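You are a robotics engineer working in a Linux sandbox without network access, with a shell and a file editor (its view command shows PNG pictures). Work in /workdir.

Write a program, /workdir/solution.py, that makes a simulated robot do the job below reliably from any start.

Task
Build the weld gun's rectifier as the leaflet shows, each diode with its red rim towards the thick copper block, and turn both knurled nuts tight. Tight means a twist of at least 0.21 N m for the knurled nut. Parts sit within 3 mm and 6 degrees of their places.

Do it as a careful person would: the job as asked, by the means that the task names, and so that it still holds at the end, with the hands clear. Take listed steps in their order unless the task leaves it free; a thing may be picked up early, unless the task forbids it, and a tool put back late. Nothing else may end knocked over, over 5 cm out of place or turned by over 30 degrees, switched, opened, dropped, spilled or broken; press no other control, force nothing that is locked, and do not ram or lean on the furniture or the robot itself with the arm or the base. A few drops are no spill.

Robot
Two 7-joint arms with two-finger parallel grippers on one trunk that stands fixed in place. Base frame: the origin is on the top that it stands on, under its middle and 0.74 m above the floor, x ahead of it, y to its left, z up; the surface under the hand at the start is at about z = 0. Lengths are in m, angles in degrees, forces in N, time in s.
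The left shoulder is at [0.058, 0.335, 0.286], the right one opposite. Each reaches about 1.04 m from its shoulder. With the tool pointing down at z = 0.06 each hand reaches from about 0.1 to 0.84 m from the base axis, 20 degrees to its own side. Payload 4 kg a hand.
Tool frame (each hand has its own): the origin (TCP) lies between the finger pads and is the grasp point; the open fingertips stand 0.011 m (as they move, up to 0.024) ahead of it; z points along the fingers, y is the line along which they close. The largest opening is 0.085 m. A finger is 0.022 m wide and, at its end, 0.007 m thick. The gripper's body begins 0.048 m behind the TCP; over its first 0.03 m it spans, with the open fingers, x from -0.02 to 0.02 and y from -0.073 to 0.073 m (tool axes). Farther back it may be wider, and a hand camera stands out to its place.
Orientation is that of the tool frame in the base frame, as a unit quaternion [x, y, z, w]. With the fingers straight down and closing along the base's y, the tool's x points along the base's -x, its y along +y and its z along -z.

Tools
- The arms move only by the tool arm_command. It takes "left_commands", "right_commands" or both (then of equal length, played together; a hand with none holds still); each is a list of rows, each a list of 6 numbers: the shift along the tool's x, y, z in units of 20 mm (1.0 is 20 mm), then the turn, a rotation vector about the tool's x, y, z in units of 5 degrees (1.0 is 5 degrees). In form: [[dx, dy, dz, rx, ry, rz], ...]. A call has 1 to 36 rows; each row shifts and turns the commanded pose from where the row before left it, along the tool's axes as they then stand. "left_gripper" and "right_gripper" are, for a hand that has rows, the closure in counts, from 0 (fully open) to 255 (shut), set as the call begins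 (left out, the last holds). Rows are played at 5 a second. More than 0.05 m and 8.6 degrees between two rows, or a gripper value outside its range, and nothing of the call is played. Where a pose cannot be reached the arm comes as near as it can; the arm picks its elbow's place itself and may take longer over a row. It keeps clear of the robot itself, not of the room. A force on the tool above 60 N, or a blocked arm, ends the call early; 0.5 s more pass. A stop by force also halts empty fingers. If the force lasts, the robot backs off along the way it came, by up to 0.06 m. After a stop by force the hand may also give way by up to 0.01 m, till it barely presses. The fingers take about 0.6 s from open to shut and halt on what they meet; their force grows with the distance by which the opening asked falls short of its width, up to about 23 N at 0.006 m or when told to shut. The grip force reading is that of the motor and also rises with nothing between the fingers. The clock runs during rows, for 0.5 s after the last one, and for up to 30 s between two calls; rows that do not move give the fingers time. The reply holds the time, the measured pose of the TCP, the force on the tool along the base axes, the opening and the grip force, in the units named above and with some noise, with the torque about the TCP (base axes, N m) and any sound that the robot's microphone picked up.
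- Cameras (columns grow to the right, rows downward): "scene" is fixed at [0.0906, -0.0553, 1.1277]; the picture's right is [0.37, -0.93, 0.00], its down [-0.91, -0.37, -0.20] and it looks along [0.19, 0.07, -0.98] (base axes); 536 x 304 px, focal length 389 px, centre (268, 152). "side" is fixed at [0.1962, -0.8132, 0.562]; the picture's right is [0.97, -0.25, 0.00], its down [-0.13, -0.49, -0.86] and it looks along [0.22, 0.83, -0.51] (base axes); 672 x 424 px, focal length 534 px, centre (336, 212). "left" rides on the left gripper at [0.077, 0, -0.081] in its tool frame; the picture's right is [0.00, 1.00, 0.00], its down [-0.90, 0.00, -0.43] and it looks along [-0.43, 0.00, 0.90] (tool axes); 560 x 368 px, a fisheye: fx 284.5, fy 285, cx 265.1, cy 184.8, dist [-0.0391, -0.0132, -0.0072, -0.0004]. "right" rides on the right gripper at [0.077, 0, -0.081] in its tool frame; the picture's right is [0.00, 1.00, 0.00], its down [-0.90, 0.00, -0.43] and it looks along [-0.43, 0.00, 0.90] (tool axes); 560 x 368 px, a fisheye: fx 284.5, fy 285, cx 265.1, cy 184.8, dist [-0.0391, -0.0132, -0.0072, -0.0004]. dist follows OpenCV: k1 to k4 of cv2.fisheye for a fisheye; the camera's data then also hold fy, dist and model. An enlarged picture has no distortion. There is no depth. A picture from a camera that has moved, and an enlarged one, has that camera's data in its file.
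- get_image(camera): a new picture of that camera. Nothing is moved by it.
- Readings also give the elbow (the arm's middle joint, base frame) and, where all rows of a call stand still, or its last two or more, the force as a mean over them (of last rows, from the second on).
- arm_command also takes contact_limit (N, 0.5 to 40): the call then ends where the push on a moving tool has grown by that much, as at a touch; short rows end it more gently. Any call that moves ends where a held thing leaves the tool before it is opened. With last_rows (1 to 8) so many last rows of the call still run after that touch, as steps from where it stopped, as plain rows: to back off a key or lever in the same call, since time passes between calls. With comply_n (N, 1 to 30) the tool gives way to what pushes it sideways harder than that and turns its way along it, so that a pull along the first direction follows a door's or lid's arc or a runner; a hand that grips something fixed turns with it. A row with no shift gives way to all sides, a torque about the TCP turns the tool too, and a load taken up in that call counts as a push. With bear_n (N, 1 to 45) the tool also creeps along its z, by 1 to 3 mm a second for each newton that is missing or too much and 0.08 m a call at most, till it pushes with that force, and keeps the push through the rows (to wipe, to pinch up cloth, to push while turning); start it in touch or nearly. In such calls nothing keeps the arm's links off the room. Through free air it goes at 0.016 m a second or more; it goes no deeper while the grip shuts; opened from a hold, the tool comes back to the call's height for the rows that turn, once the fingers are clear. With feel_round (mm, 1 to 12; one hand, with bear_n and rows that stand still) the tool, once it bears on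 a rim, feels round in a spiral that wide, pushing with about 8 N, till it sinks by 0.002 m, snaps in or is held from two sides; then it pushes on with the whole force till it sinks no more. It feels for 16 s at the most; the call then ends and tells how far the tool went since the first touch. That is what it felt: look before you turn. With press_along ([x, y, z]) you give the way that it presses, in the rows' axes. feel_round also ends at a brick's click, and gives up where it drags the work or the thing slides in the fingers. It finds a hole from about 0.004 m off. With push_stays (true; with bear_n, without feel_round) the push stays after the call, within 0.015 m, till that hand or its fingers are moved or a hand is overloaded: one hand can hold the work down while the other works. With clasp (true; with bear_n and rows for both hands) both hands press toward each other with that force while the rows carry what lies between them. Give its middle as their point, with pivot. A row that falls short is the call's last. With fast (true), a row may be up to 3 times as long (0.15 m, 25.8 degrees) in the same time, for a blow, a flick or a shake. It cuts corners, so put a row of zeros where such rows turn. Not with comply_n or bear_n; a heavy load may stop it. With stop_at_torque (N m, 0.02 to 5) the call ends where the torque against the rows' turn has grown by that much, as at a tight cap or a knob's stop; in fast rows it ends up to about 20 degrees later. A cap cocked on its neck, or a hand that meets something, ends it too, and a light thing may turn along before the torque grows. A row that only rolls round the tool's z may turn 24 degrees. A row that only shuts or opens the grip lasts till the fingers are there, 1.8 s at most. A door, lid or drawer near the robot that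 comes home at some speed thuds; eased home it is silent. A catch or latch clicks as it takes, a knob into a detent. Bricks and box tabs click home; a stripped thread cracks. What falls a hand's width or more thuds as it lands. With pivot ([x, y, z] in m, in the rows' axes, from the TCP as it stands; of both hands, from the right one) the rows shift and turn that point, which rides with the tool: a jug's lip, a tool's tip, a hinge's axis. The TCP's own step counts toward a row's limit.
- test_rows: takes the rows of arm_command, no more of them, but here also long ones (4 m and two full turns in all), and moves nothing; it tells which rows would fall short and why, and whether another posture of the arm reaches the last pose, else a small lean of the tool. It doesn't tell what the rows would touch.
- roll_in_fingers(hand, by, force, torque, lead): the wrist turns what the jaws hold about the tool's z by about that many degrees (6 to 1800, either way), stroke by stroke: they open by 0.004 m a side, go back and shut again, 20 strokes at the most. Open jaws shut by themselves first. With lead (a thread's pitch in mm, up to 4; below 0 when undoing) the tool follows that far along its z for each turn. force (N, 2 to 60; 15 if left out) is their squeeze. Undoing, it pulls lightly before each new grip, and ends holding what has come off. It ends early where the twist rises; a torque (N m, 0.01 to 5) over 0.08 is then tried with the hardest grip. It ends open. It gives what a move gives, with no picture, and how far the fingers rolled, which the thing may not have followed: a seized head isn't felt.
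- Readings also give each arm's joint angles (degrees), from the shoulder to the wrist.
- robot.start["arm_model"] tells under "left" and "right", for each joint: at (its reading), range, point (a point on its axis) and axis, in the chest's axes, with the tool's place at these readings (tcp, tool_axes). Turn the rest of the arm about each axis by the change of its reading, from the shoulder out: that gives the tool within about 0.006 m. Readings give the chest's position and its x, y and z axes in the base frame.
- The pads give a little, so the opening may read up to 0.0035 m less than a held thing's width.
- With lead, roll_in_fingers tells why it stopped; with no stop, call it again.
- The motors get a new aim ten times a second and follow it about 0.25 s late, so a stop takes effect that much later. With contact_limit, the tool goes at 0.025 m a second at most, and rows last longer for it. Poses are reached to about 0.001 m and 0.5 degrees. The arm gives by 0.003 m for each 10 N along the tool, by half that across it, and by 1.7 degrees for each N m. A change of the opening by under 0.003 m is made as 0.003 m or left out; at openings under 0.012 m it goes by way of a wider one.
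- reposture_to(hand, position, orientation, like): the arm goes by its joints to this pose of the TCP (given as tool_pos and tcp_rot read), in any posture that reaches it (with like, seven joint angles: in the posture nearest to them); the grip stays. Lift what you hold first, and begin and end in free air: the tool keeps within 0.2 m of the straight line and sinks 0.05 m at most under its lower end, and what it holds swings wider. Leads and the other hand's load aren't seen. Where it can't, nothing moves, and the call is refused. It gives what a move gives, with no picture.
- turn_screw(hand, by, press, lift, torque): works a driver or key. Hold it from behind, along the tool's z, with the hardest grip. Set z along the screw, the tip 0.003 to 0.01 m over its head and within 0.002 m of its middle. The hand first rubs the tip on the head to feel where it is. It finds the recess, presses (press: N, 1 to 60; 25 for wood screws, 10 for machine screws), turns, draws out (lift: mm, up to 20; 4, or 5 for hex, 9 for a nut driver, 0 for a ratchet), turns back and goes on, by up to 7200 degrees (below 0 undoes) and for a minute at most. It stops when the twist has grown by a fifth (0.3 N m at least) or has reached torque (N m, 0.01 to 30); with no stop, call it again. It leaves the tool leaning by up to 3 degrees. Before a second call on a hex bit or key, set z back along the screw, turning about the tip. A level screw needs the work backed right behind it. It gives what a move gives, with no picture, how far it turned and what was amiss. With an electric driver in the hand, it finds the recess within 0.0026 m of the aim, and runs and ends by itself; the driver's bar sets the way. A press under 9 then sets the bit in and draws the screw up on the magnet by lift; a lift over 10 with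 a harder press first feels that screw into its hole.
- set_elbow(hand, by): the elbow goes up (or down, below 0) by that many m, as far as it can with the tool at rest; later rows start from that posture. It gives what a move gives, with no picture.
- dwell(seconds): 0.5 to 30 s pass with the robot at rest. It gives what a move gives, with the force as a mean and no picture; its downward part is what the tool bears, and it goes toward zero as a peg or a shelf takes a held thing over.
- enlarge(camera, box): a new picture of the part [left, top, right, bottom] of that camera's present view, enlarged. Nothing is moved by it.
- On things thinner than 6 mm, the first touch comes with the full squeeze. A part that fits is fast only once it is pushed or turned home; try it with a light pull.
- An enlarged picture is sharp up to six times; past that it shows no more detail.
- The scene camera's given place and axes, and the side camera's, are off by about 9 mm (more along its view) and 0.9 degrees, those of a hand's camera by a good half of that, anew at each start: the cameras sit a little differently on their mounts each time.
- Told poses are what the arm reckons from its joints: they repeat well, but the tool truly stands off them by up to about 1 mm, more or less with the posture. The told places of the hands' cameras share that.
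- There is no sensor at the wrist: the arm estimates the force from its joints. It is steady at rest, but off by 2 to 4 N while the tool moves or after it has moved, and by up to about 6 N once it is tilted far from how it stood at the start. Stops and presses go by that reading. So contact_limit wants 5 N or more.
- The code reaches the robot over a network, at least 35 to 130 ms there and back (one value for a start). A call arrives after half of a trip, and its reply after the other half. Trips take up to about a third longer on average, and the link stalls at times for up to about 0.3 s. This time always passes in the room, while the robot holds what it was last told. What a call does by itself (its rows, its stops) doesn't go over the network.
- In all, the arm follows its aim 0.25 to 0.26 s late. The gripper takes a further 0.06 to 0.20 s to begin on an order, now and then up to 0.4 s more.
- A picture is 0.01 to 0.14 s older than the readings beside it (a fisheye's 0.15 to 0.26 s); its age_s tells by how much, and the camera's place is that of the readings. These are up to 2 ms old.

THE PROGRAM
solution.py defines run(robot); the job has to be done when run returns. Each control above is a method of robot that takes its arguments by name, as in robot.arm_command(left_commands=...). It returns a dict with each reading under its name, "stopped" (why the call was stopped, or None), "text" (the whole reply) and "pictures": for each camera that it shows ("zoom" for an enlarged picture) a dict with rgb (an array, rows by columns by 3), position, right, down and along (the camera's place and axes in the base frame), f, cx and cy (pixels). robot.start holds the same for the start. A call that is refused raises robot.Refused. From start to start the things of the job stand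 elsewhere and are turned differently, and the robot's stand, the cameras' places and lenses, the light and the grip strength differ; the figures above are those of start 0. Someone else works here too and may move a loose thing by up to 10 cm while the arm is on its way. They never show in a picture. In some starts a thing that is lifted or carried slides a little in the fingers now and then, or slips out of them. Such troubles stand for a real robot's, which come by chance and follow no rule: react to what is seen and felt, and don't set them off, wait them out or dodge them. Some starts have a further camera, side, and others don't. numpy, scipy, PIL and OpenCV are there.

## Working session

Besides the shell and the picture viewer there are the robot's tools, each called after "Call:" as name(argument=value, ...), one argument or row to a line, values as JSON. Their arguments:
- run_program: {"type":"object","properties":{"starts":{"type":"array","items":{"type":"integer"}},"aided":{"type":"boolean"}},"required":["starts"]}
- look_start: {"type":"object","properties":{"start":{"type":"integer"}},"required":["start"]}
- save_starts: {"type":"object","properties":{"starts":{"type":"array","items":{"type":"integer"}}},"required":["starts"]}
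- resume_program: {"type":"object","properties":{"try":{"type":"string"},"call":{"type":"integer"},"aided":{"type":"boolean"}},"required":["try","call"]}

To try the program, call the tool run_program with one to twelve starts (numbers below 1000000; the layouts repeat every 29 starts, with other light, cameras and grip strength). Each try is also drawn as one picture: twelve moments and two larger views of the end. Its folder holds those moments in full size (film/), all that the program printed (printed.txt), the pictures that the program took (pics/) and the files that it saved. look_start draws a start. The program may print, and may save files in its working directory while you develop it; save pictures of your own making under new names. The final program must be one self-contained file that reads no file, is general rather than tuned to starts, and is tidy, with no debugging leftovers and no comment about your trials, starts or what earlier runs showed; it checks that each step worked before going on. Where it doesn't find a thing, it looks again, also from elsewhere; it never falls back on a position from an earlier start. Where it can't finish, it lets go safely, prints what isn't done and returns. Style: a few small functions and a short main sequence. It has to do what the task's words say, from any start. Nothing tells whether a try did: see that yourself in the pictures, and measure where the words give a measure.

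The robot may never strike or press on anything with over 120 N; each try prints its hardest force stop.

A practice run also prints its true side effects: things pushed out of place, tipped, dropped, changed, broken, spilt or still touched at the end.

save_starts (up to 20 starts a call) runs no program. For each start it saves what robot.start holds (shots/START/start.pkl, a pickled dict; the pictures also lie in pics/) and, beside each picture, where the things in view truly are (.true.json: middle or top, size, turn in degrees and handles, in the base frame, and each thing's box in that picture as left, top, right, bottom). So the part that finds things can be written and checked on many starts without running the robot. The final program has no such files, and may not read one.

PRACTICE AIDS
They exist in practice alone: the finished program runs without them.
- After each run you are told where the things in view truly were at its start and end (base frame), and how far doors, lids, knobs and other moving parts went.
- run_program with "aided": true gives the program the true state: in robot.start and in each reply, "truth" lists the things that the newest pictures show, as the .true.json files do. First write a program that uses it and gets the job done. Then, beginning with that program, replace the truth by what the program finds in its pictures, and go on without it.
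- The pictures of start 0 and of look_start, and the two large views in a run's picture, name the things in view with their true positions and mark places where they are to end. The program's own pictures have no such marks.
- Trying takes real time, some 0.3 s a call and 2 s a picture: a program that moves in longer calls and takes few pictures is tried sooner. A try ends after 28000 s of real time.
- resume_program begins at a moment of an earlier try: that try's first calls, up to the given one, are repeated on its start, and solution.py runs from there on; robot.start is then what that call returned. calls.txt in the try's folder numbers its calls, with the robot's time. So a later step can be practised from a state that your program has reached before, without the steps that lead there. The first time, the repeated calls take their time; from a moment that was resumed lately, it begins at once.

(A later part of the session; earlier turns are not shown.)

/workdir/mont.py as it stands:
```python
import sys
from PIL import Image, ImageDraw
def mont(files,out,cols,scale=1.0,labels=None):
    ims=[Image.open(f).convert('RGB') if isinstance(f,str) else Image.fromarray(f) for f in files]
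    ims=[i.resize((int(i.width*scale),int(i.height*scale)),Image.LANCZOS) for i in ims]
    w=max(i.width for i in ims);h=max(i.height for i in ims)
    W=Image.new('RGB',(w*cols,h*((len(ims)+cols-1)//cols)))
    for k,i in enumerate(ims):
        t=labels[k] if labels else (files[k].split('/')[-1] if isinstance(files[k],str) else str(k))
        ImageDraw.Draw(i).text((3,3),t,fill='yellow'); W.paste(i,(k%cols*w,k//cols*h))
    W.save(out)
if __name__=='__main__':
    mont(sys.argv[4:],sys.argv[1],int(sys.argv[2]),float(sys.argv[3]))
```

View /workdir/tmp/m.png

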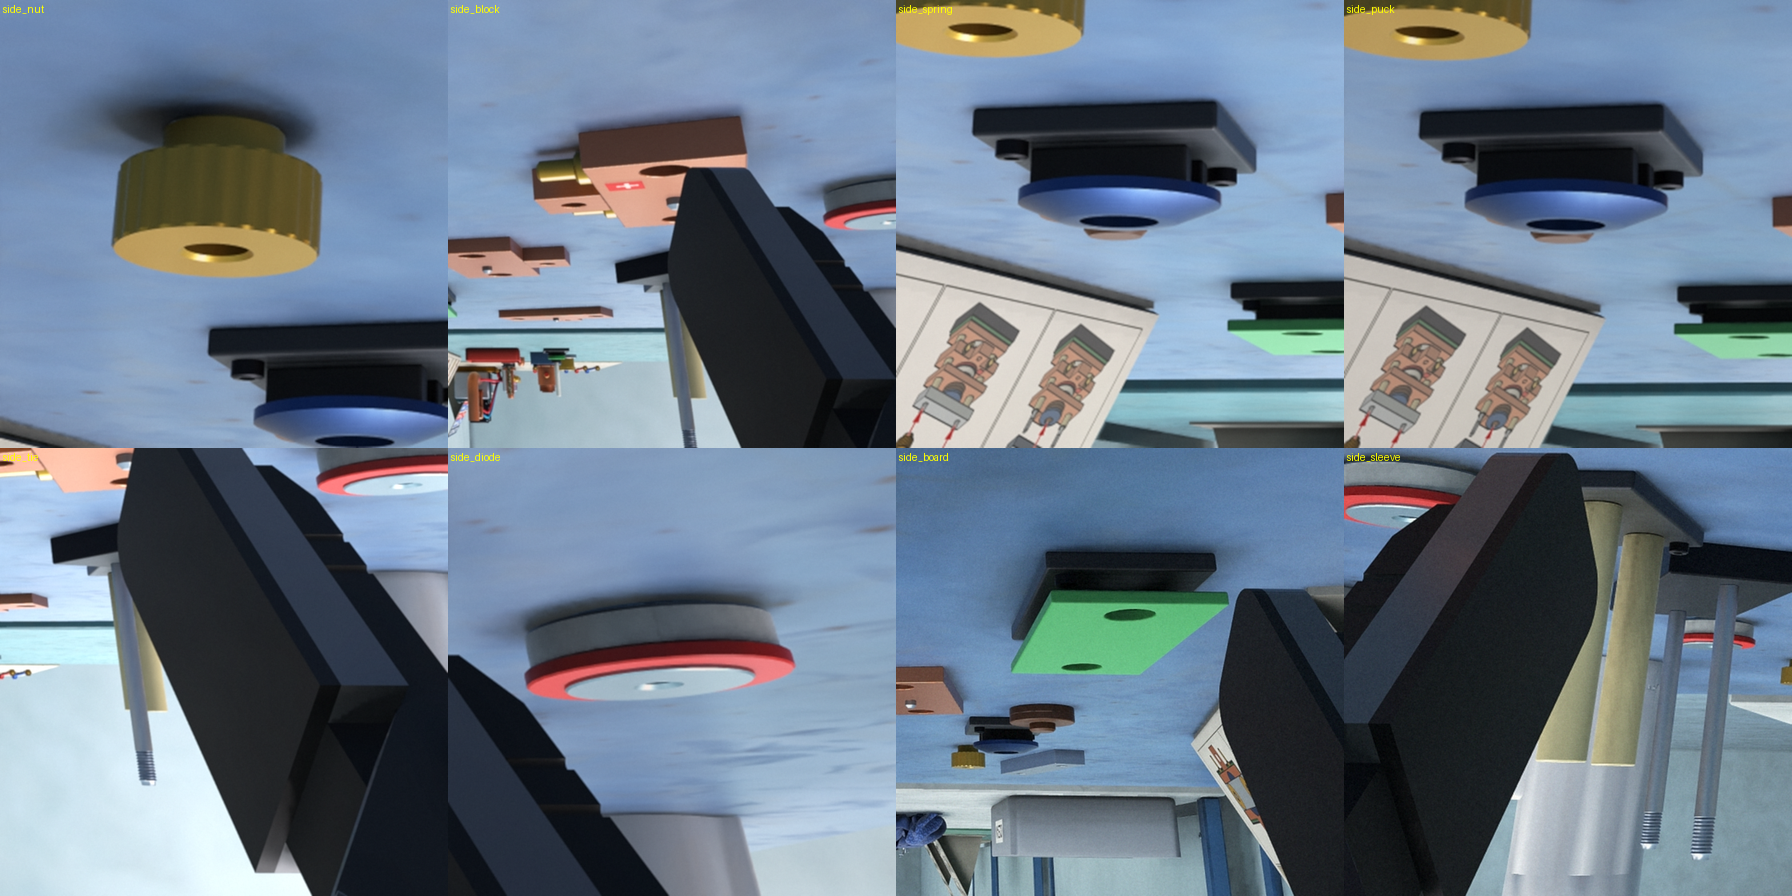

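View /workdir/tmp/m2.png

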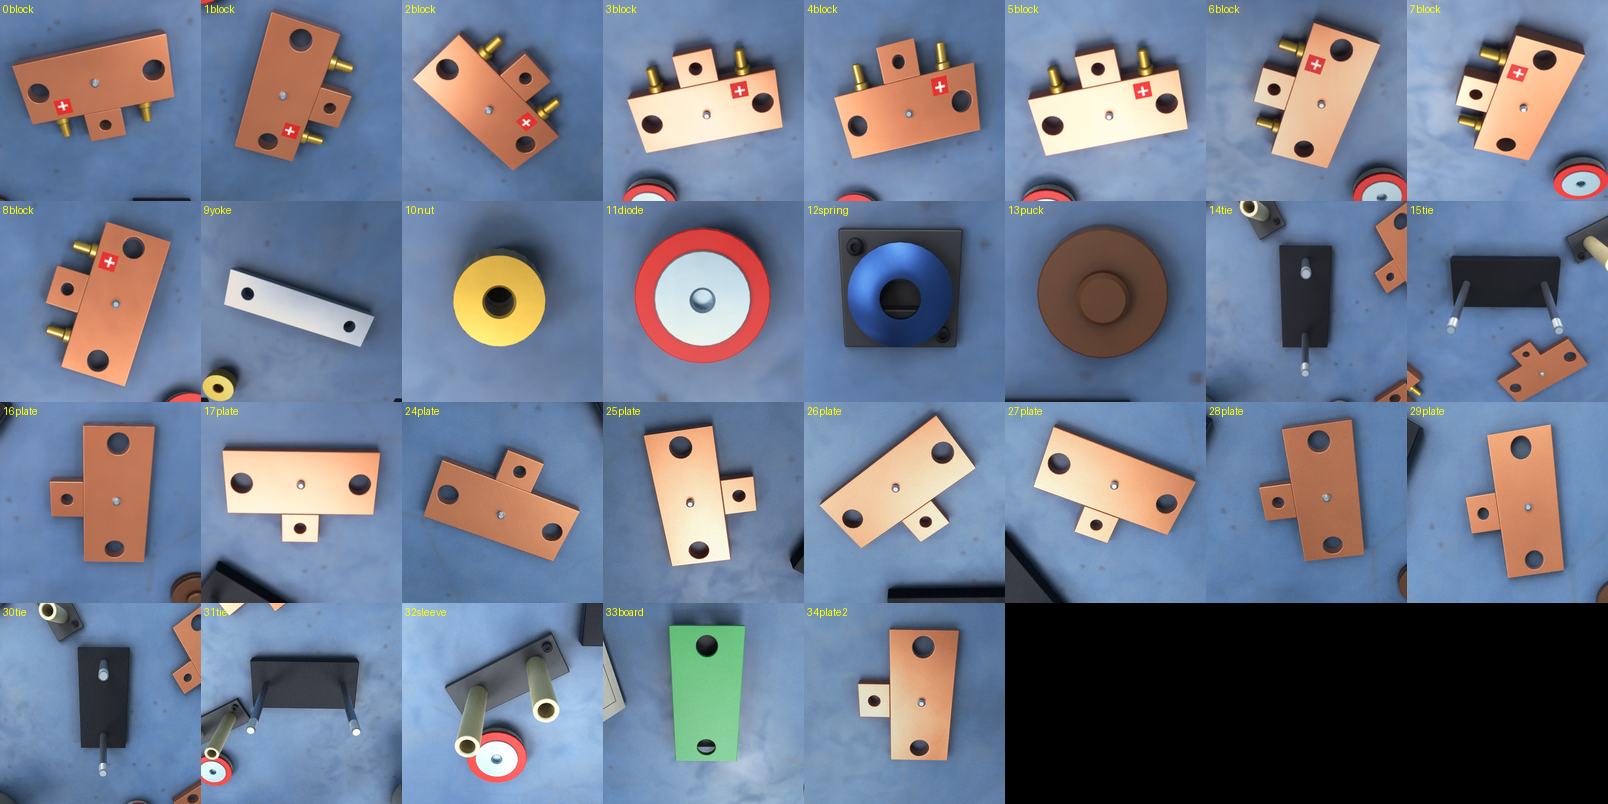

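```bash
cd /workdir; mkdir -p src; cat > src/a_geom.py <<'E'
"""Builds the weld gun's rectifier with two arms, by sight and touch."""
from dataclasses import dataclass
from functools import lru_cache

import cv2
import numpy as np
from scipy.optimize import least_squares
from scipy.spatial.transform import Rotation

MM = 0.001


class Trouble(Exception):
    """A step did not work out."""


# ---------------------------------------------------------------- frames (4 x 4, metres and degrees)

def shift(x=0.0, y=0.0, z=0.0):
    frame = np.eye(4)
    frame[:3, 3] = x, y, z
    return frame


def turn(x=0.0, y=0.0, z=0.0):
    frame = np.eye(4)
    frame[:3, :3] = cv2.Rodrigues(np.radians([x, y, z], dtype=float))[0]
    return frame


def inverse(frame):
    return np.linalg.inv(frame)


def moved(frame, points):
    return np.asarray(points) @ frame[:3, :3].T + frame[:3, 3]


def twist(six):
    return shift(*six[:3]) @ turn(*six[3:])


def six_of(frame):
    return np.r_[frame[:3, 3], Rotation.from_matrix(frame[:3, :3]).as_rotvec(degrees=True)]


def unit(v):
    return v / np.maximum(np.linalg.norm(v, axis=-1, keepdims=True), 1e-12)


def wrap(angle):
    return (angle + 180) % 360 - 180


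def bearing(v):
    return np.degrees(np.arctan2(v[1], v[0]))


def yaw_of(frame):
    return bearing(frame[:2, 0])


def apart(a, b):
    """Distance of two frames as seen from above."""
    return np.linalg.norm(a[:2, 3] - b[:2, 3])


def flat(x, y, yaw=0.0, z=0.0):
    return shift(x, y, z) @ turn(z=yaw)


def tool_frame(point, yaw, lean=0.0):
    """Fingers down, camera side towards yaw; with lean the fingers point towards that side."""
    return shift(*point) @ turn(z=yaw) @ turn(y=-lean) @ turn(x=180)


# ---------------------------------------------------------------- shapes (sizes in mm)

def box(x0, x1, y0, y1, z0, z1):
    return np.array([[x0, y0], [x1, y0], [x1, y1], [x0, y1]]) * MM, z0 * MM, z1 * MM


def disc(width, z0, z1, x=0.0, y=0.0):
    a = np.arange(24) * np.pi / 12
    return (np.c_[np.cos(a), np.sin(a)] * width / 2 * 1.004 + [x, y]) * MM, z0 * MM, z1 * MM


def outward(outline):
    along = unit(np.roll(outline, -1, 0) - outline)
    return np.c_[along[:, 1], -along[:, 0], np.zeros(len(outline))]


class Shape:
    """Upright convex prisms, and the rims (width, z, x, y) of holes in their upper or lower faces."""

    def __init__(self, prisms, rims=(), rims_below=()):
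        self.prisms = prisms
        self.planes = [self._planes(*prism) for prism in prisms]
        self.corners = np.array([[*p, z] for outline, z0, z1 in prisms for p in outline for z in (z0, z1)])
        self.middle = (self.corners.min(0) + self.corners.max(0)) / 2
        self.radius = np.linalg.norm(self.corners - self.middle, axis=1).max()
        self.height = self.corners[:, 2].max()
        edges = [e for prism in prisms for e in self._prism_edges(*prism)]
        for side, group in ((1, rims), (-1, rims_below)):
            for width, z, *centre in group:
                edges += self._rim_edges(disc(width, z, z, *centre)[0], z * MM, side, hole=True)
        self.points, self.tangents, self.face_a, self.face_b, self.sharp = map(np.array, zip(*edges))

    @staticmethod
    def _planes(outline, z0, z1):
        normals = outward(outline)
        sides = np.c_[normals, -(normals[:, :2] * outline).sum(1)]
        return np.vstack([sides, [0, 0, 1, -z1], [0, 0, -1, z0]])

    @staticmethod
    def _rim_edges(outline, z, side, hole=False):
        edges, face = [], np.array([0.0, 0.0, side])
        for a, b, normal in zip(outline, np.roll(outline, -1, 0), outward(outline)):
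            count = max(1, int(np.linalg.norm(b - a) / (2.2 * MM)))
            for s in (np.arange(count) + 0.5) / count:
                edges.append(([*(a + s * (b - a)), z], [*unit(b - a), 0], face, -face if hole else normal, True))
        return edges

    def _prism_edges(self, outline, z0, z1):
        edges = self._rim_edges(outline, z1, 1) + self._rim_edges(outline, z0, -1)
        normals = outward(outline)
        for p, before, after in zip(outline, np.roll(normals, 1, 0), normals):
            for z in np.arange(z0 + 1.5 * MM, z1 - MM, 2.5 * MM):
                edges.append(([*p, z], [0, 0, 1], before, after, len(outline) == 4))
        return edges

    def distance(self, points):
        """Lower bound of the points' distance from the shape."""
        return np.min([(points @ p[:, :3].T + p[:, 3]).max(-1) for p in self.planes], axis=0)

    def hides(self, points, eye, grow):
        """Which of the points the shape, grown by that much, hides from the eye."""
        hidden = np.zeros(len(points), bool)
        for planes in self.planes:
            start = points @ planes[:, :3].T + planes[:, 3] - grow
            rate = (eye - points) @ planes[:, :3].T + 1e-12
            cross = -start / rate
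            enter = np.where(rate < 0, cross, 0).max(1).clip(0)
            hidden |= enter < np.where(rate > 0, cross, 1).min(1).clip(max=1)
        return hidden
E
cat > src/c_vision.py <<'E'


# ---------------------------------------------------------------- pictures and edge fitting

class Picture:
    """A picture with its camera's frame, corrected by the mount's measured error."""

    def __init__(self, data, mount=np.eye(4)):
        self.rgb = data['rgb']
        self.told = shift(*data['position'])
        axes = np.c_[data['right'], data['down'], data['along']]
        self.told[:3, :3] = Rotation.from_matrix(axes).as_matrix()
        self.frame = self.told @ mount
        self.focal = np.array([data['f'], data.get('fy', data['f'])])
        self.centre = np.array([data['cx'], data['cy']]) - 0.5
        self.fisheye = data.get('dist')
        self.smooth = cv2.GaussianBlur(self.rgb.astype(np.float32), (0, 0), 0.9)

    def project(self, points, frame=None):
        p = moved(inverse(self.frame if frame is None else frame), points)
        if self.fisheye is None:
            return p[..., :2] / np.maximum(p[..., 2:], 1e-6) * self.focal + self.centre
        radius = np.linalg.norm(p[..., :2], axis=-1, keepdims=True) + 1e-12
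        angle = np.arctan2(radius, p[..., 2:]).clip(max=1.3)
        bent = angle * np.polyval([*self.fisheye[::-1], 1], angle ** 2)
        return p[..., :2] / radius * bent * self.focal + self.centre

    def holds(self, pixels, border=2):
        return ((pixels > border) & (pixels < np.array(self.rgb.shape[1::-1]) - 1 - border)).all(-1)

    def sample(self, pixels):
        return cv2.remap(self.smooth, pixels.astype(np.float32), None, cv2.INTER_LINEAR,
                         borderMode=cv2.BORDER_REPLICATE)


def visible_edges(picture, shape, pose, others, outline_only=False):
    """The shape's edge points that the picture should show, with their pixels and the normals there."""
    eye = moved(inverse(pose), picture.frame[:3, 3])
    ray = unit(eye - shape.points)
    a, b = (shape.face_a * ray).sum(1), (shape.face_b * ray).sum(1)
    keep = ((a > 0) != (b > 0)) & ((shape.face_a + shape.face_b).any(1) | (a > 0))
    if not outline_only:
        keep |= shape.sharp & (np.minimum(a, b) > 0.2)
    points, tangents = shape.points[keep], shape.tangents[keep]
    keep = ~shape.hides(points + ray[keep] * 0.5 * MM, eye, -0.1 * MM)
    world = moved(pose, points)
    for other, frame in others:
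        back = inverse(frame)
        keep &= ~other.hides(moved(back, world) + unit(moved(back, picture.frame[:3, 3]) - moved(back, world)) * 1.5 * MM,
                             moved(back, picture.frame[:3, 3]), 0.5 * MM)
    pixels = picture.project(world)
    along = unit(picture.project(moved(pose, points + tangents * 0.2 * MM)) - pixels)
    keep &= picture.holds(pixels, 4)
    return points[keep], pixels[keep], np.c_[-along[:, 1], along[:, 0]][keep]


def nearest_edges(picture, pixels, normals, reach):
    """For each pixel, the offset along its normal to the colour step that fits best, and that step's size."""
    steps = np.arange(-int(reach) - 3, int(reach) + 4)
    profile = picture.sample(pixels[:, None] + normals[:, None] * steps[:, None])
    slope = np.linalg.norm(profile[:, 2:] - profile[:, :-2], axis=2)
    before, here, after = slope[:, :-2], slope[:, 1:-1], slope[:, 2:]
    merit = np.sqrt(here) * ((here >= before) & (here >= after)) * np.exp(-(steps[2:-2] / reach) ** 2)
    rows, best = np.arange(len(pixels)), merit.argmax(1)
    before, here, after = before[rows, best], here[rows, best], after[rows, best]
    fraction = (0.5 * (before - after) / np.minimum(before - 2 * here + after, -1e-6)).clip(-1, 1)
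    return steps[2:-2][best] + fraction, here * (merit.max(1) > 0)


def pixels_per_metre(picture, pose):
    return picture.focal[0] / np.linalg.norm(picture.frame[:3, 3] - pose[:3, 3])


def refine(pictures, shape, pose, slack, others=(), reaches=(2.5, 1.5, 1.0, 0.6, 0.4, 0.4)):
    """Fits the shape's edges to the pictures. slack: how freely the pose may change along and about its axes."""
    start, change = pose, np.zeros(6)
    slack = np.array(slack) * [MM, MM, MM, 1, 1, 1] + 1e-9
    probes = np.diag([0.1 * MM] * 3 + [0.1] * 3)
    for reach in reaches:
        rows, misses, weights = [], [], []
        for picture in pictures:
            points, pixels, normals = visible_edges(picture, shape, pose, others, reach > 1.2)
            if len(points) < 8:
                continue
            scale = pixels_per_metre(picture, pose)
            offsets, sizes = nearest_edges(picture, pixels, normals, max(2.0, reach * MM * scale))
            slopes = [((picture.project(moved(start @ twist(change + p), points)) - pixels) * normals).sum(1) / p.max()
                      for p in probes]
            rows.append(np.array(slopes).T / scale)
            misses.append(offsets / scale)
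            weights.append(np.clip((sizes - 4) / 16, 0, 1))
        if not rows:
            return pose, 0.0
        rows, misses, weights = np.vstack(rows) * slack, np.concatenate(misses), np.concatenate(weights)
        left, noise = misses, max(0.12, reach / 4) * MM
        for _ in range(6):
            w = weights / (1 + (left / noise) ** 2) ** 2 / (3 * noise) ** 2
            step = np.linalg.solve(rows.T @ (rows * w[:, None]) + np.eye(6), rows.T @ (w * misses) - change / slack)
            left = misses - rows @ step
        change = change + step * slack
        pose = start @ twist(change)
    return pose, np.mean((np.abs(left) < 0.3 * MM) & (weights > 0.2))


def search(picture, shape, pose, span, turns=(0,), others=()):
    """Slides and turns the shape in its own plane to where its outline lies on the most colour steps."""
    scale = pixels_per_metre(picture, pose)
    pitch = max(0.8 * MM, span / 14)
    blurred = cv2.GaussianBlur(picture.smooth, (0, 0), max(0.5, 0.5 * pitch * scale))
    gx, gy = (cv2.Sobel(blurred, cv2.CV_32F, *d, scale=max(1.0, 0.5 * pitch * scale) / 8) for d in ((1, 0), (0, 1)))
    tensor = np.dstack([(gx * gx).sum(2), (gx * gy).sum(2), (gy * gy).sum(2)])
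    grid = np.mgrid[-span:span + 1e-9:pitch, -span:span + 1e-9:pitch].reshape(2, -1).T
    best = (-1.0, pose)
    for angle in turns:
        turned = pose @ turn(z=angle)
        points, _, normals = visible_edges(picture, shape, turned, others, True)
        if len(points) < 8:
            continue
        pixels = picture.project(moved(turned, points)[None] + (grid @ pose[:3, :2].T)[:, None])
        t = cv2.remap(tensor, pixels.astype(np.float32), None, cv2.INTER_LINEAR)
        across = t[..., 0] * normals[:, 0] ** 2 + 2 * t[..., 1] * normals.prod(1) + t[..., 2] * normals[:, 1] ** 2
        strength = np.sqrt((2 * across - t[..., 0] - t[..., 2]).clip(0))
        scores = (strength / (strength + 8)).mean(1)
        if scores.max() > best[0]:
            best = scores.max(), pose @ shift(*grid[scores.argmax()]) @ turn(z=angle)
    return best[1], best[0]
E
cat > dims.py <<'E'
import pickle,sys
exec(open('src/a_geom.py').read()); exec(open('src/c_vision.py').read())
from mont import mont
np.set_printoptions(precision=2,suppress=True,linewidth=160)
L=pickle.load(open('runs/006_start0/log.pkl','rb'))
def cu(t,hs=41,hd=15.5): return Shape([box(-54,54,-24,24,0,t),box(-14,14,24,48,0,t),disc(6,t,t+4)],[(hd,t,hs),(hd,t,-hs),(9,t,0,37)])
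def draw(p,shape,pose,others=()):
    im=p.rgb.copy(); pts,px,n=visible_edges(p,shape,pose,others)
    for u in px: cv2.circle(im,tuple((u*16).astype(int)),16,(0,255,0),-1,cv2.LINE_AA,4)
    return im
if __name__=='__main__':
  ims=[]
  for i,e in enumerate(L):
    if e['tag'] not in('block','plate'): continue
    p=Picture(e['pic']); t=12 if e['tag']=='block' else 8; sh=cu(t)
    pose=flat(.299,-.142,103) if t==12 else flat(.352,.054,99)
    pose,s=search(p,sh,pose,.025,[0,180]); pose,s=search(p,sh,pose,.006,[-3,-1.5,0,1.5,3])
    pose,q=refine([p],sh,pose,[9,9,9,1,1,9],reaches=(3,2.5,2,1.5,1,1,.6,.4,.4)); v=six_of(pose)
    print(i,e['hand'],round(s,2),round(q,2),pose[:3,3]*1000,yaw_of(pose).round(2),np.degrees(pose[:2,2]))
    ims.append(draw(p,sh,pose))
  mont([ims[k] for k in(0,3,9)],'tmp/m.png',3)
E
python3 dims.py
```

```text
0 right 0.65 0.65 [ 281.99 -146.04   -0.17] -77.75 [-0.13 -0.08]
1 right 0.67 0.71 [ 284.36 -142.43   -0.56] -77.63 [-0.03  0.19]
2 right 0.62 0.59 [ 287.61 -143.5    -2.86] -77.25 [-0.05  0.98]
3 right 0.73 0.51 [ 290.74 -145.17   -0.55] -77.73 [ 0.29 -0.12]
4 right 0.72 0.59 [ 290.68 -145.44   -0.93] -77.83 [ 0.22 -0.39]
5 right 0.71 0.54 [ 290.67 -144.33   -1.55] -77.83 [ 0.28 -0.15]
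6 right 0.7 0.52 [ 288.66 -147.01   -2.57] -77.83 [-0.23 -0.65]
7 right 0.67 0.63 [ 288.74 -147.61   -2.09] -77.8 [-0.29 -0.14]
8 right 0.74 0.73 [ 289.12 -147.85    1.67] -77.66 [-0.2  -0.02]
16 right 0.69 0.75 [363.15  58.49  -0.48] 98.37 [-0.03  0.22]
17 right 0.74 0.56 [367.92  55.5   -0.6 ] 98.33 [0.28 0.18]
24 left 0.6 0.62 [361.27  56.91  -5.44] 98.58 [-0.53 -0.8 ]
25 left 0.67 0.56 [362.71  55.1   -8.14] 98.23 [ 0.11 -1.13]
26 left 0.66 0.68 [364.45  54.23  -8.11] 98.19 [-0.41  0.  ]
27 left 0.66 0.57 [367.01  55.24  -6.11] 98.38 [-0.24  0.68]
28 left 0.6 0.81 [366.02  58.03  -6.2 ] 98.36 [-0.36  0.34]
29 left 0.68 0.69 [368.34  58.96  -5.91] 98.33 [-0.26  0.1 ]
```

View /workdir/tmp/m.png

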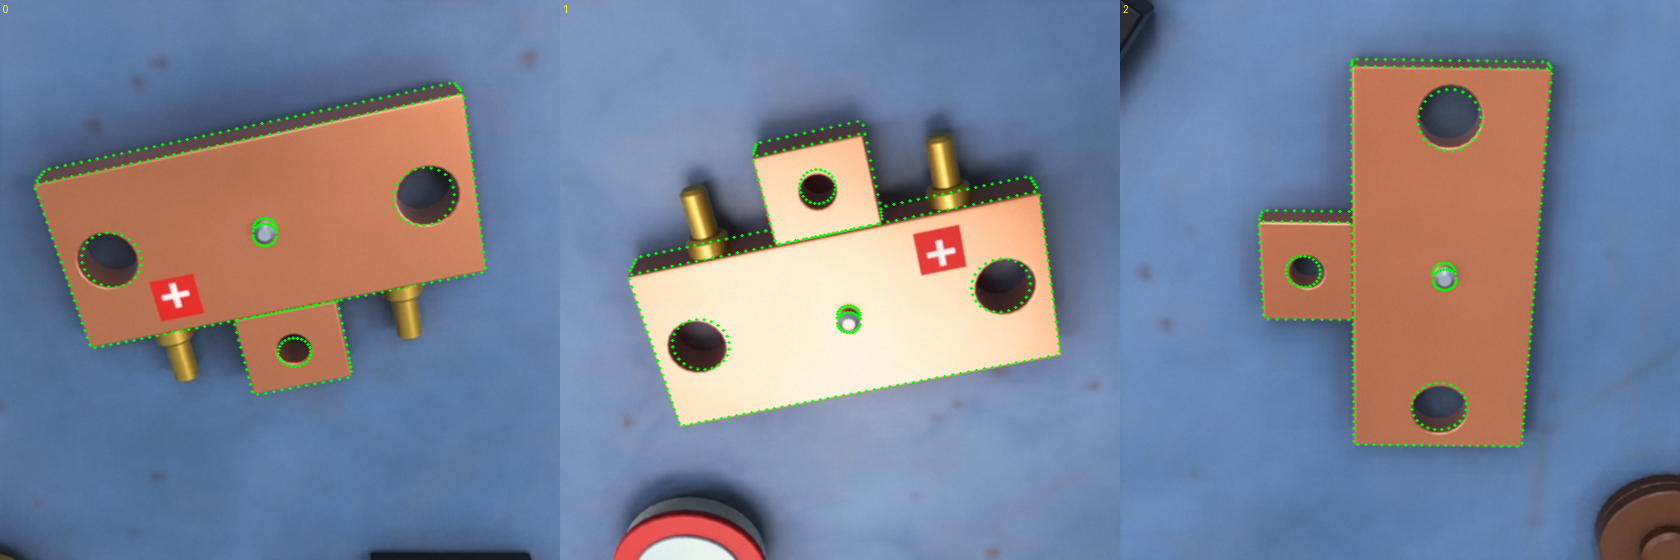

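```bash
cd /workdir; cat > dims2.py <<'E'
exec(open('dims.py').read().split("if __name__")[0])
def measure(p,sh,pose,reach):
    eye=moved(inverse(pose),p.frame[:3,3])
    pts,px,n=visible_edges(p,sh,pose,())
    idx=[np.argmin(np.abs(sh.points-q).sum(1)) for q in pts]
    off,size=nearest_edges(p,px,n,max(2,reach*MM*pixels_per_metre(p,pose)))
    k=size>8
    return np.array(idx)[k],(px+n*off[:,None])[k],n[k]
class Q(Shape):
    @staticmethod
    def _rim_edges(outline, z, side, hole=False):
        edges, face = [], np.array([0.0, 0.0, side])
        for a, b, normal in zip(outline, np.roll(outline, -1, 0), outward(outline)):
            count = 20 if len(outline)==4 else 1
            for s in (np.arange(count) + 0.5) / count:
                edges.append(([*(a + s * (b - a)), z], [*unit(b - a), 0], face, -face if hole else normal, True))
        return edges
    def _prism_edges(self, outline, z0, z1):
        edges = self._rim_edges(outline, z1, 1) + self._rim_edges(outline, z0, -1)
        normals = outward(outline)
        for p, before, after in zip(outline, np.roll(normals, 1, 0), normals):
            for z in np.linspace(z0,z1,14 if z1-z0>.03 else 4)[1:-1]:
                edges.append(([*p, z], [0, 0, 1], before, after, len(outline) == 4))
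        return edges
def cu2(t,d): return Q([box(-54,54,-d['w'],d['w'],0,t),box(-d['tw'],d['tw'],d['w'],d['tl'],0,t),disc(d['pin'],t,t+d['ph'])],[(d['hd'],t,d['hs']),(d['hd'],t,-d['hs']),(d['thd'],t,0,d['thy'])])
def bundle(views,build,D,poses,mounts,freemount=True,prior=None,verbose=True,reaches=(2.5,1.5,1,.6,.5)):
    # views: (entry,key). build(key,D)->shape
    names=list(D); keys=list(poses); hands=list(mounts)
    x=np.r_[[D[n] for n in names],np.zeros(3*len(keys)),np.concatenate([mounts[h] for h in hands])]
    P0=dict(poses); nd=len(names); nk=len(keys); x0=x.copy()
    def un(x):
        d=dict(zip(names,x[:nd])); ps={k:P0[k]@flat(x[nd+3*i]*MM,x[nd+3*i+1]*MM,x[nd+3*i+2]) for i,k in enumerate(keys)}
        ms={h:x[nd+3*nk+6*i:nd+3*nk+6*i+6] for i,h in enumerate(hands)}
        return d,ps,ms
    tw=lambda m:twist(m*[MM,MM,MM,1,1,1])
    pics=[Picture(e['pic']) for e,k in views]
    for reach in reaches:
        d,ps,ms=un(x); obs=[]; sh={k:build(k,d) for k in keys}
        for p,(e,k) in zip(pics,views):
            p.frame=p.told@tw(ms[e['hand']]); obs.append(measure(p,sh[k],ps[k],reach))
        def res(x,split=False):
            d,ps,ms=un(x); sh={k:build(k,d) for k in keys}; r=[]
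            for p,(e,k),(idx,px,n) in zip(pics,views,obs):
                r.append(((p.project(moved(ps[k],sh[k].points[idx]),p.told@tw(ms[e['hand']]))-px)*n).sum(1)/pixels_per_metre(p,ps[k])*1000)
            if split: return r
            return np.concatenate(r+[(x[:nd]-x0[:nd])*.05,(x[nd:nd+3*nk]-x0[nd:nd+3*nk])*.001,(x[nd+3*nk:]-x0[nd+3*nk:])*(0.001 if freemount else 100)])
        x=least_squares(res,x,loss='cauchy',f_scale=max(.1,reach/4),max_nfev=8,diff_step=None).x
    d,ps,ms=un(x)
    if verbose:
        print({k:round(float(v),2) for k,v in d.items()}); print(ms); print({k:(v[:3,3]*1000,round(yaw_of(v),2)) for k,v in ps.items()})
        for p,(e,k),r in zip(pics,views,res(x,True)):
            p.frame=p.told@tw(ms[e['hand']]); q,s=refine([p],build(k,d),ps[k],[5,5,0,0,0,5],reaches=(.8,.5,.4))
            print('  ',e['hand'][0],k,'mad %.2f'%np.median(np.abs(r)),'dxy',(q[:2,3]-ps[k][:2,3])*1000,'dyaw %.2f'%wrap(yaw_of(q)-yaw_of(ps[k])),'q %.2f'%s)
    return d,ps,ms,pics
if __name__=='__main__':
    D=dict(w=24,tw=14,tl=48,pin=6,ph=4,hd=15.5,hs=42,thd=9,thy=36,t1=8,t2=12)
    build=lambda k,d:cu2(d['t2'] if k[0]=='b' else d['t1'],d)
    V=[(e,e['tag']+e['hand'][0]) for e in L if e['tag'] in('block','plate')]
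    # first per view, then a linear start for the mounts
    poses={'blockr':flat(.2875,-.1452,-77.7),'plater':flat(.3645,.056,98.4),'platel':flat(.3645,.056,98.4)}
    d,ps,ms,_=bundle(V,build,D,poses,{'left':np.zeros(6),'right':np.zeros(6)},reaches=(5,4,3,2,1.5,1,.6,.5))
    pickle.dump(ms,open('tmp/ms0.pkl','wb'))
E
time python3 dims2.py
```

```text
{'w': 23.77, 'tw': 13.81, 'tl': 47.92, 'pin': 3.23, 'ph': 4.18, 'hd': 15.74, 'hs': 42.05, 'thd': 9.33, 'thy': 36.1, 't1': 7.93, 't2': 11.84}
{'left': array([ 2.55,  2.58, -3.86, -0.34, -0.87, -0.62]), 'right': array([-0.13,  3.25,  1.75, -0.04,  0.15, -0.39])}
{'blockr': (array([ 286.81, -145.39,    0.  ]), np.float64(-77.23)), 'plater': (array([364.21,  54.98,   0.  ]), np.float64(98.76)), 'platel': (array([364.27,  56.25,   0.  ]), np.float64(98.66))}
   r blockr mad 0.18 dxy [ 0.05 -0.06] dyaw -0.06 q 0.48
   r blockr mad 0.12 dxy [-0.16 -0.05] dyaw 0.11 q 0.95
   r blockr mad 0.15 dxy [ 0.07 -0.14] dyaw 0.07 q 0.79
   r blockr mad 0.27 dxy [-0.04 -0.34] dyaw -0.08 q 0.85
   r blockr mad 0.05 dxy [0.01 0.01] dyaw -0.06 q 1.00
   r blockr mad 0.26 dxy [0.24 0.21] dyaw -0.14 q 0.84
   r blockr mad 0.17 dxy [0.31 0.06] dyaw 0.01 q 0.92
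   r blockr mad 0.07 dxy [-0.07  0.08] dyaw -0.11 q 0.91
   r blockr mad 0.15 dxy [-0.11  0.13] dyaw 0.05 q 1.00
   r plater mad 0.07 dxy [-0.02  0.06] dyaw 0.01 q 0.94
   r plater mad 0.30 dxy [ 0.04 -0.36] dyaw -0.16 q 0.74
   l platel mad 0.12 dxy [0.03 0.2 ] dyaw 0.15 q 0.88
   l platel mad 0.14 dxy [0.08 0.01] dyaw -0.09 q 0.77
   l platel mad 0.16 dxy [ 0.18 -0.1 ] dyaw 0.09 q 0.82
   l platel mad 0.10 dxy [-0.05 -0.08] dyaw -0.04 q 0.76
   l platel mad 0.05 dxy [-0.1   0.01] dyaw -0.01 q 0.97
   l platel mad 0.08 dxy [-0.01  0.09] dyaw 0.03 q 0.85
real	0m29.631s
user	0m34.806s
sys	0m0.092s
```

```bash
cd /workdir; cat > dims3.py <<'E'
exec(open('dims2.py').read().split("if __name__")[0])
ms=pickle.load(open('tmp/ms0.pkl','rb'))
def build(k,d):
    k=k[:-1]
    if k=='tie': return Q([box(-58,58,-28,28,0,d['t']),*[disc(d['sd'],d['t'],d['top']-1.2,x) for x in(-d['hs'],d['hs'])],*[disc(d['cd'],d['top']-1.2,d['top'],x) for x in(-d['hs'],d['hs'])]])
    if k=='yoke': return Q([box(-58,58,-14,14,0,12)],[(d['hd'],12,x) for x in(-d['hs'],d['hs'])])
    if k=='board': return Q([box(-56,56,-26,26,14,18)],[(d['hd'],18,x) for x in(-d['hs'],d['hs'])])
    if k=='nut': return Q([disc(d['od'],d['z1'],17),disc(d['cd'],0,d['z1'])],[(d['hd'],17),(d['hd2'],16)])
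    if k=='diode': return Q([disc(d['od'],d['z1'],d['z2']),disc(d['bd'],d['z0'],d['z1']),disc(d['fd'],d['z2'],14)],[(d['hd'],14)])
    if k=='puck': return Q([disc(d['od'],0,d['z1']),disc(d['bd'],d['z1'],13)],[(d['td'],14)])
    if k=='spring': return Q([disc(d['od'],14,d['z1'])],[(d['hd'],20)])
    if k=='sleeve': return Q([disc(d['od'],6,81,x) for x in(-24,24)],[(d['hd'],81,x) for x in(-24,24)])
S={'tie':(dict(t=14,sd=8,cd=6,top=111,hs=42),flat(.232,.073,62)),'yoke':(dict(hd=9.5,hs=42),flat(.484,-.306,-108)),'board':(dict(hd=16,hs=42),flat(.43,.25,90)),
'nut':(dict(od=28,z1=5,cd=16,hd=10,hd2=8),flat(.414,-.233)),'diode':(dict(od=48,z1=10.5,z2=13,bd=44,z0=1,fd=34,hd=9),flat(.197,-.096)),
'puck':(dict(od=40,z1=9,bd=16,td=14),flat(.446,-.021)),'spring':(dict(od=44,z1=16,hd=17),flat(.43,-.085)),'sleeve':(dict(od=14,hd=9),flat(.235,.195,90))}
ims=[]
for n,(D,pose) in S.items():
    V=[(e,n+e['hand'][0]) for e in L if e['tag']==n or (e['tag']=='side_'+n and n in('nut','diode','spring'))]
    print(n); d,ps,m,pics=bundle(V,build,D,{k:pose for e,k in V},ms,False,verbose=False,reaches=(2,1.5,1,.6,.5))
    print({k:round(float(v),2) for k,v in d.items()},{k:(v[:3,3]*1000,round(yaw_of(v),2)) for k,v in ps.items()})
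    for p,(e,k) in zip(pics,V): ims.append(draw(p,build(k,d),ps[k]))
mont([ims[i] for i in(0,1,3,6,7,8,9,10,11,12,13,5)],'tmp/m.png',4,.8)
E
time python3 dims3.py
```

```text
Traceback (most recent call last):
  File "/workdir/dims3.py", line 1, in <module>
    exec(open('dims2.py').read().split("if __name__")[0])
    ~~~~^^^^^^^^^^^^^^^^^^^^^^^^^^^^^^^^^^^^^^^^^^^^^^^^^
  File "<string>", line 1
    exec(open('dims.py').read().split("
                                      ^
SyntaxError: unterminated string literal (detected at line 1)

real	0m0.034s
user	0m0.028s
sys	0m0.005s
```

View /workdir/tmp/m.png

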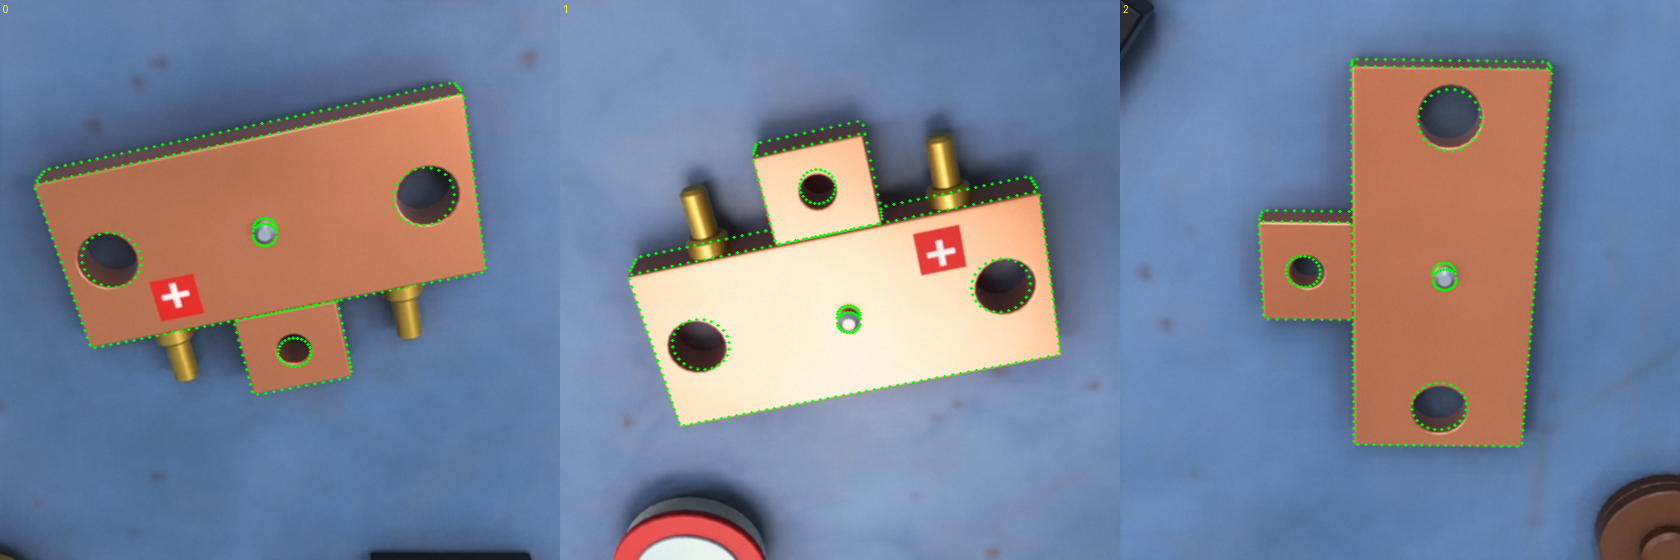

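```bash
cd /workdir; sed -i '1s/.*/from dims import */' dims2.py; sed -i '1s/.*/from dims2 import */' dims3.py; time python3 dims3.py
```

```text
tie
{'t': 12.11, 'sd': 7.67, 'cd': 5.92, 'top': 110.71, 'hs': 42.18} {'tier': (array([232.2,  71.7,   0. ]), np.float64(61.84)), 'tiel': (array([231.64,  72.79,   0.  ]), np.float64(61.82))}
yoke
{'hd': 9.73, 'hs': 42.18} {'yoker': (array([ 483.27, -306.01,    0.  ]), np.float64(-107.68))}
board
{'hd': 15.71, 'hs': 42.25} {'boardl': (array([428.66, 249.6 ,   0.  ]), np.float64(90.15))}
nut
{'od': 27.66, 'z1': 5.88, 'cd': 16.7, 'hd': 10.25, 'hd2': 8.0} {'nutr': (array([ 414.08, -232.85,    0.  ]), np.float64(-0.57))}
diode
{'od': 47.89, 'z1': 9.44, 'z2': 12.75, 'bd': 44.77, 'z0': 2.24, 'fd': 33.29, 'hd': 9.15} {'dioder': (array([197.46, -96.28,   0.  ]), np.float64(0.74))}
puck
{'od': 38.96, 'z1': 12.68, 'bd': 14.93, 'td': 15.14} {'puckr': (array([445.58, -21.1 ,   0.  ]), np.float64(-9.16))}
spring
{'od': 44.13, 'z1': 16.5, 'hd': 17.11} {'springr': (array([429.08, -84.91,   0.  ]), np.float64(-1.51))}
sleeve
{'od': 14.1, 'hd': 8.88} {'sleevel': (array([234.62, 192.77,   0.  ]), np.float64(90.29))}
real	0m22.875s
user	0m26.329s
sys	0m0.118s
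```

View /workdir/tmp/m.png

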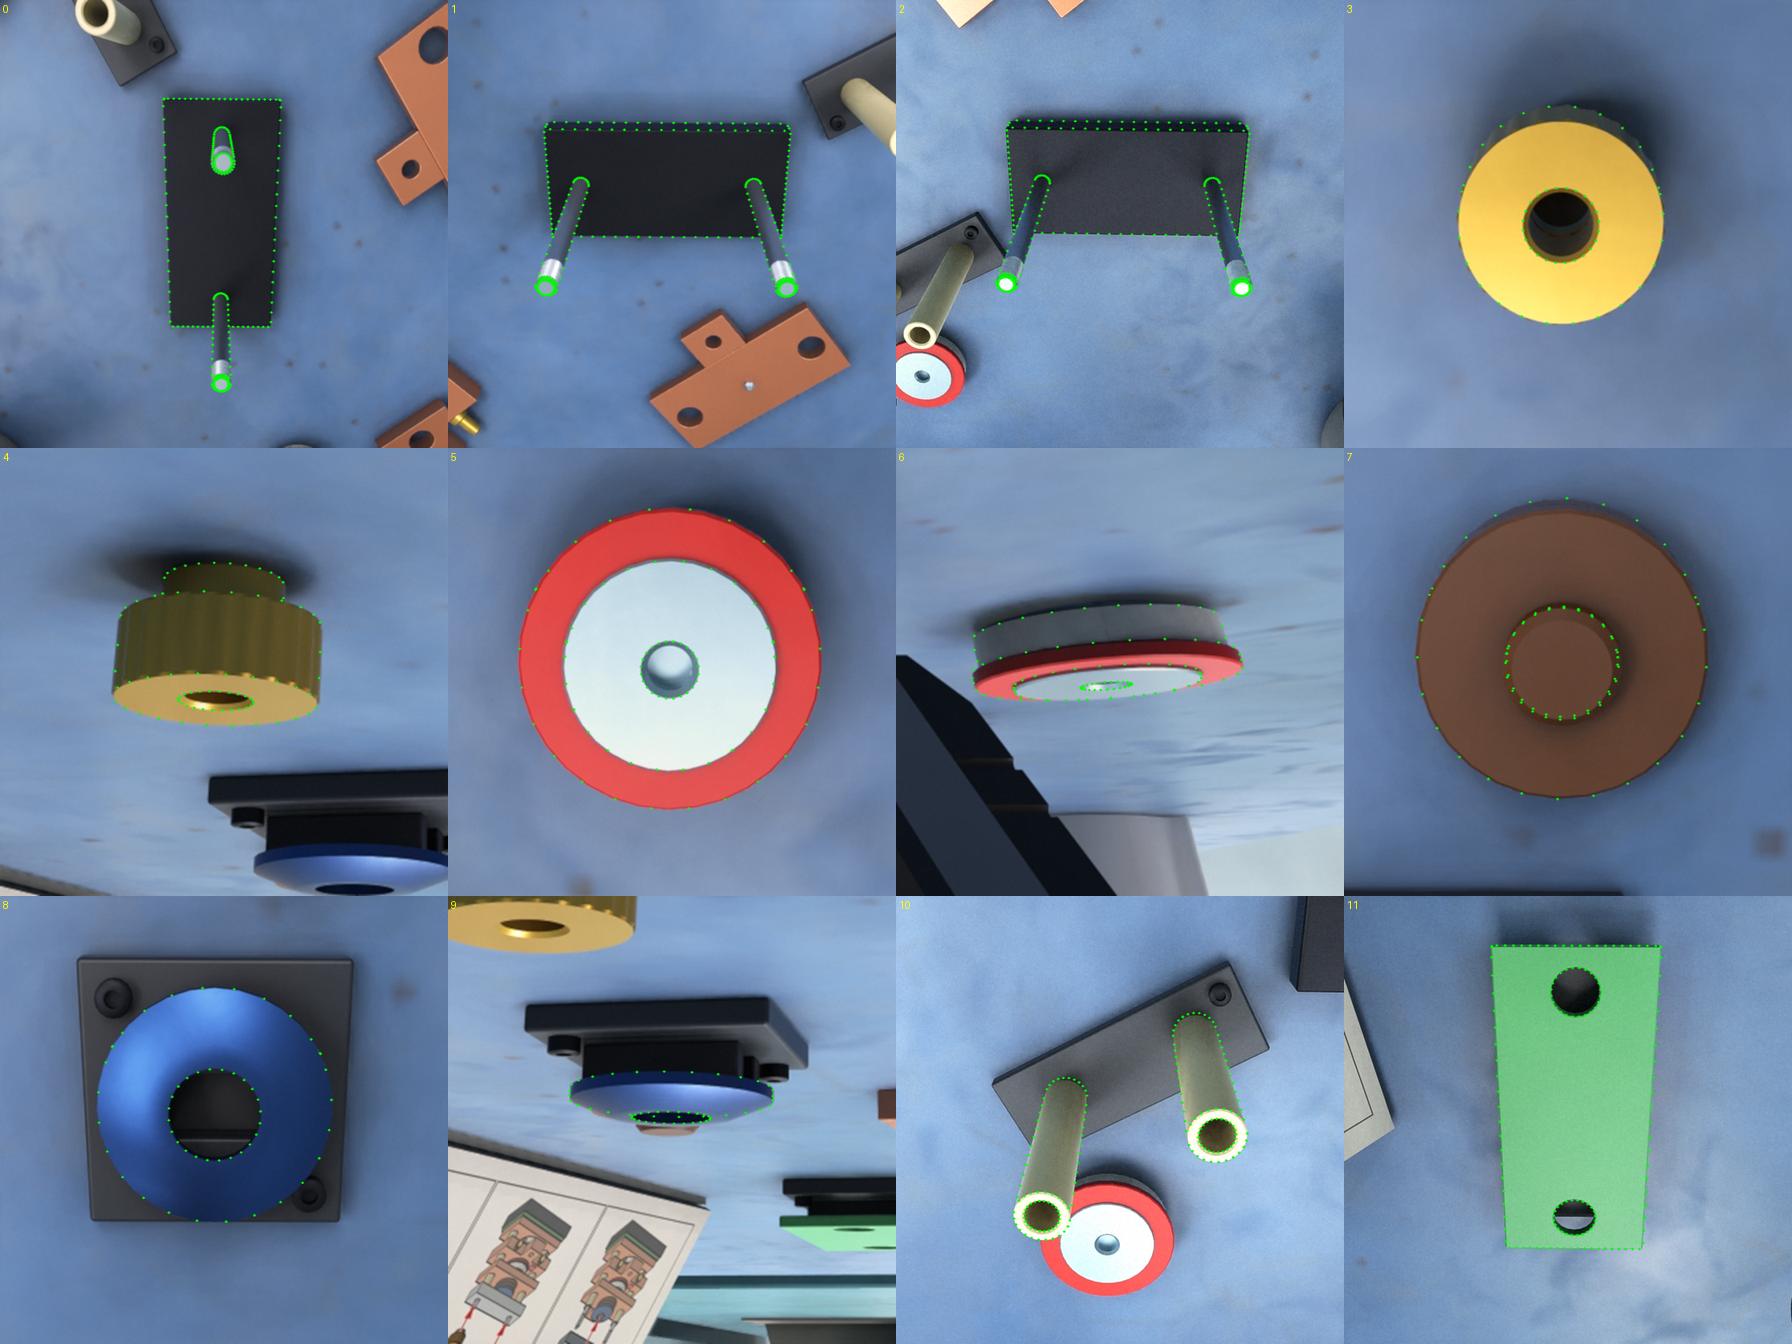

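Call:
save_starts(
  starts=[29,30,31,32,33,34,35,36,37,38,39,40,41,42,43,44,45,46,47,48],
)

```text
shots/29: start.pkl, pics/000_scene.true.json, pics/000_right.true.json, pics/000_left.true.json, pics/000_side.true.json
shots/30: start.pkl, pics/000_scene.true.json, pics/000_right.true.json, pics/000_left.true.json, pics/000_side.true.json
shots/31: start.pkl, pics/000_scene.true.json, pics/000_right.true.json, pics/000_left.true.json, pics/000_side.true.json
shots/32: start.pkl, pics/000_scene.true.json, pics/000_right.true.json, pics/000_left.true.json, pics/000_side.true.json
shots/33: start.pkl, pics/000_scene.true.json, pics/000_right.true.json, pics/000_left.true.json, pics/000_side.true.json
shots/34: start.pkl, pics/000_scene.true.json, pics/000_right.true.json, pics/000_left.true.json, pics/000_side.true.json
shots/35: start.pkl, pics/000_scene.true.json, pics/000_right.true.json, pics/000_left.true.json, pics/000_side.true.json
shots/36: start.pkl, pics/000_scene.true.json, pics/000_right.true.json, pics/000_left.true.json, pics/000_side.true.json
shots/37: start.pkl, pics/000_scene.true.json, pics/000_right.true.json, pics/000_left.true.json, pics/000_side.true.json
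shots/38: start.pkl, pics/000_scene.true.json, pics/000_right.true.json, pics/000_left.true.json, pics/000_side.true.json
shots/39: start.pkl, pics/000_scene.true.json, pics/000_right.true.json, pics/000_left.true.json, pics/000_side.true.json
shots/40: start.pkl, pics/000_scene.true.json, pics/000_right.true.json, pics/000_left.true.json, pics/000_side.true.json
shots/41: start.pkl, pics/000_scene.true.json, pics/000_right.true.json, pics/000_left.true.json, pics/000_side.true.json
shots/42: start.pkl, pics/000_scene.true.json, pics/000_right.true.json, pics/000_left.true.json, pics/000_side.true.json
shots/43: start.pkl, pics/000_scene.true.json, pics/000_right.true.json, pics/000_left.true.json, pics/000_side.true.json
shots/44: start.pkl, pics/000_scene.true.json, pics/000_right.true.json, pics/000_left.true.json, pics/000_side.true.json
shots/45: start.pkl, pics/000_scene.true.json, pics/000_right.true.json, pics/000_left.true.json, pics/000_side.true.json
shots/46: start.pkl, pics/000_scene.true.json, pics/000_right.true.json, pics/000_left.true.json, pics/000_side.true.json
shots/47: start.pkl, pics/000_scene.true.json, pics/000_right.true.json, pics/000_left.true.json, pics/000_side.true.json
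shots/48: start.pkl, pics/000_scene.true.json, pics/000_right.true.json, pics/000_left.true.json, pics/000_side.true.json
```

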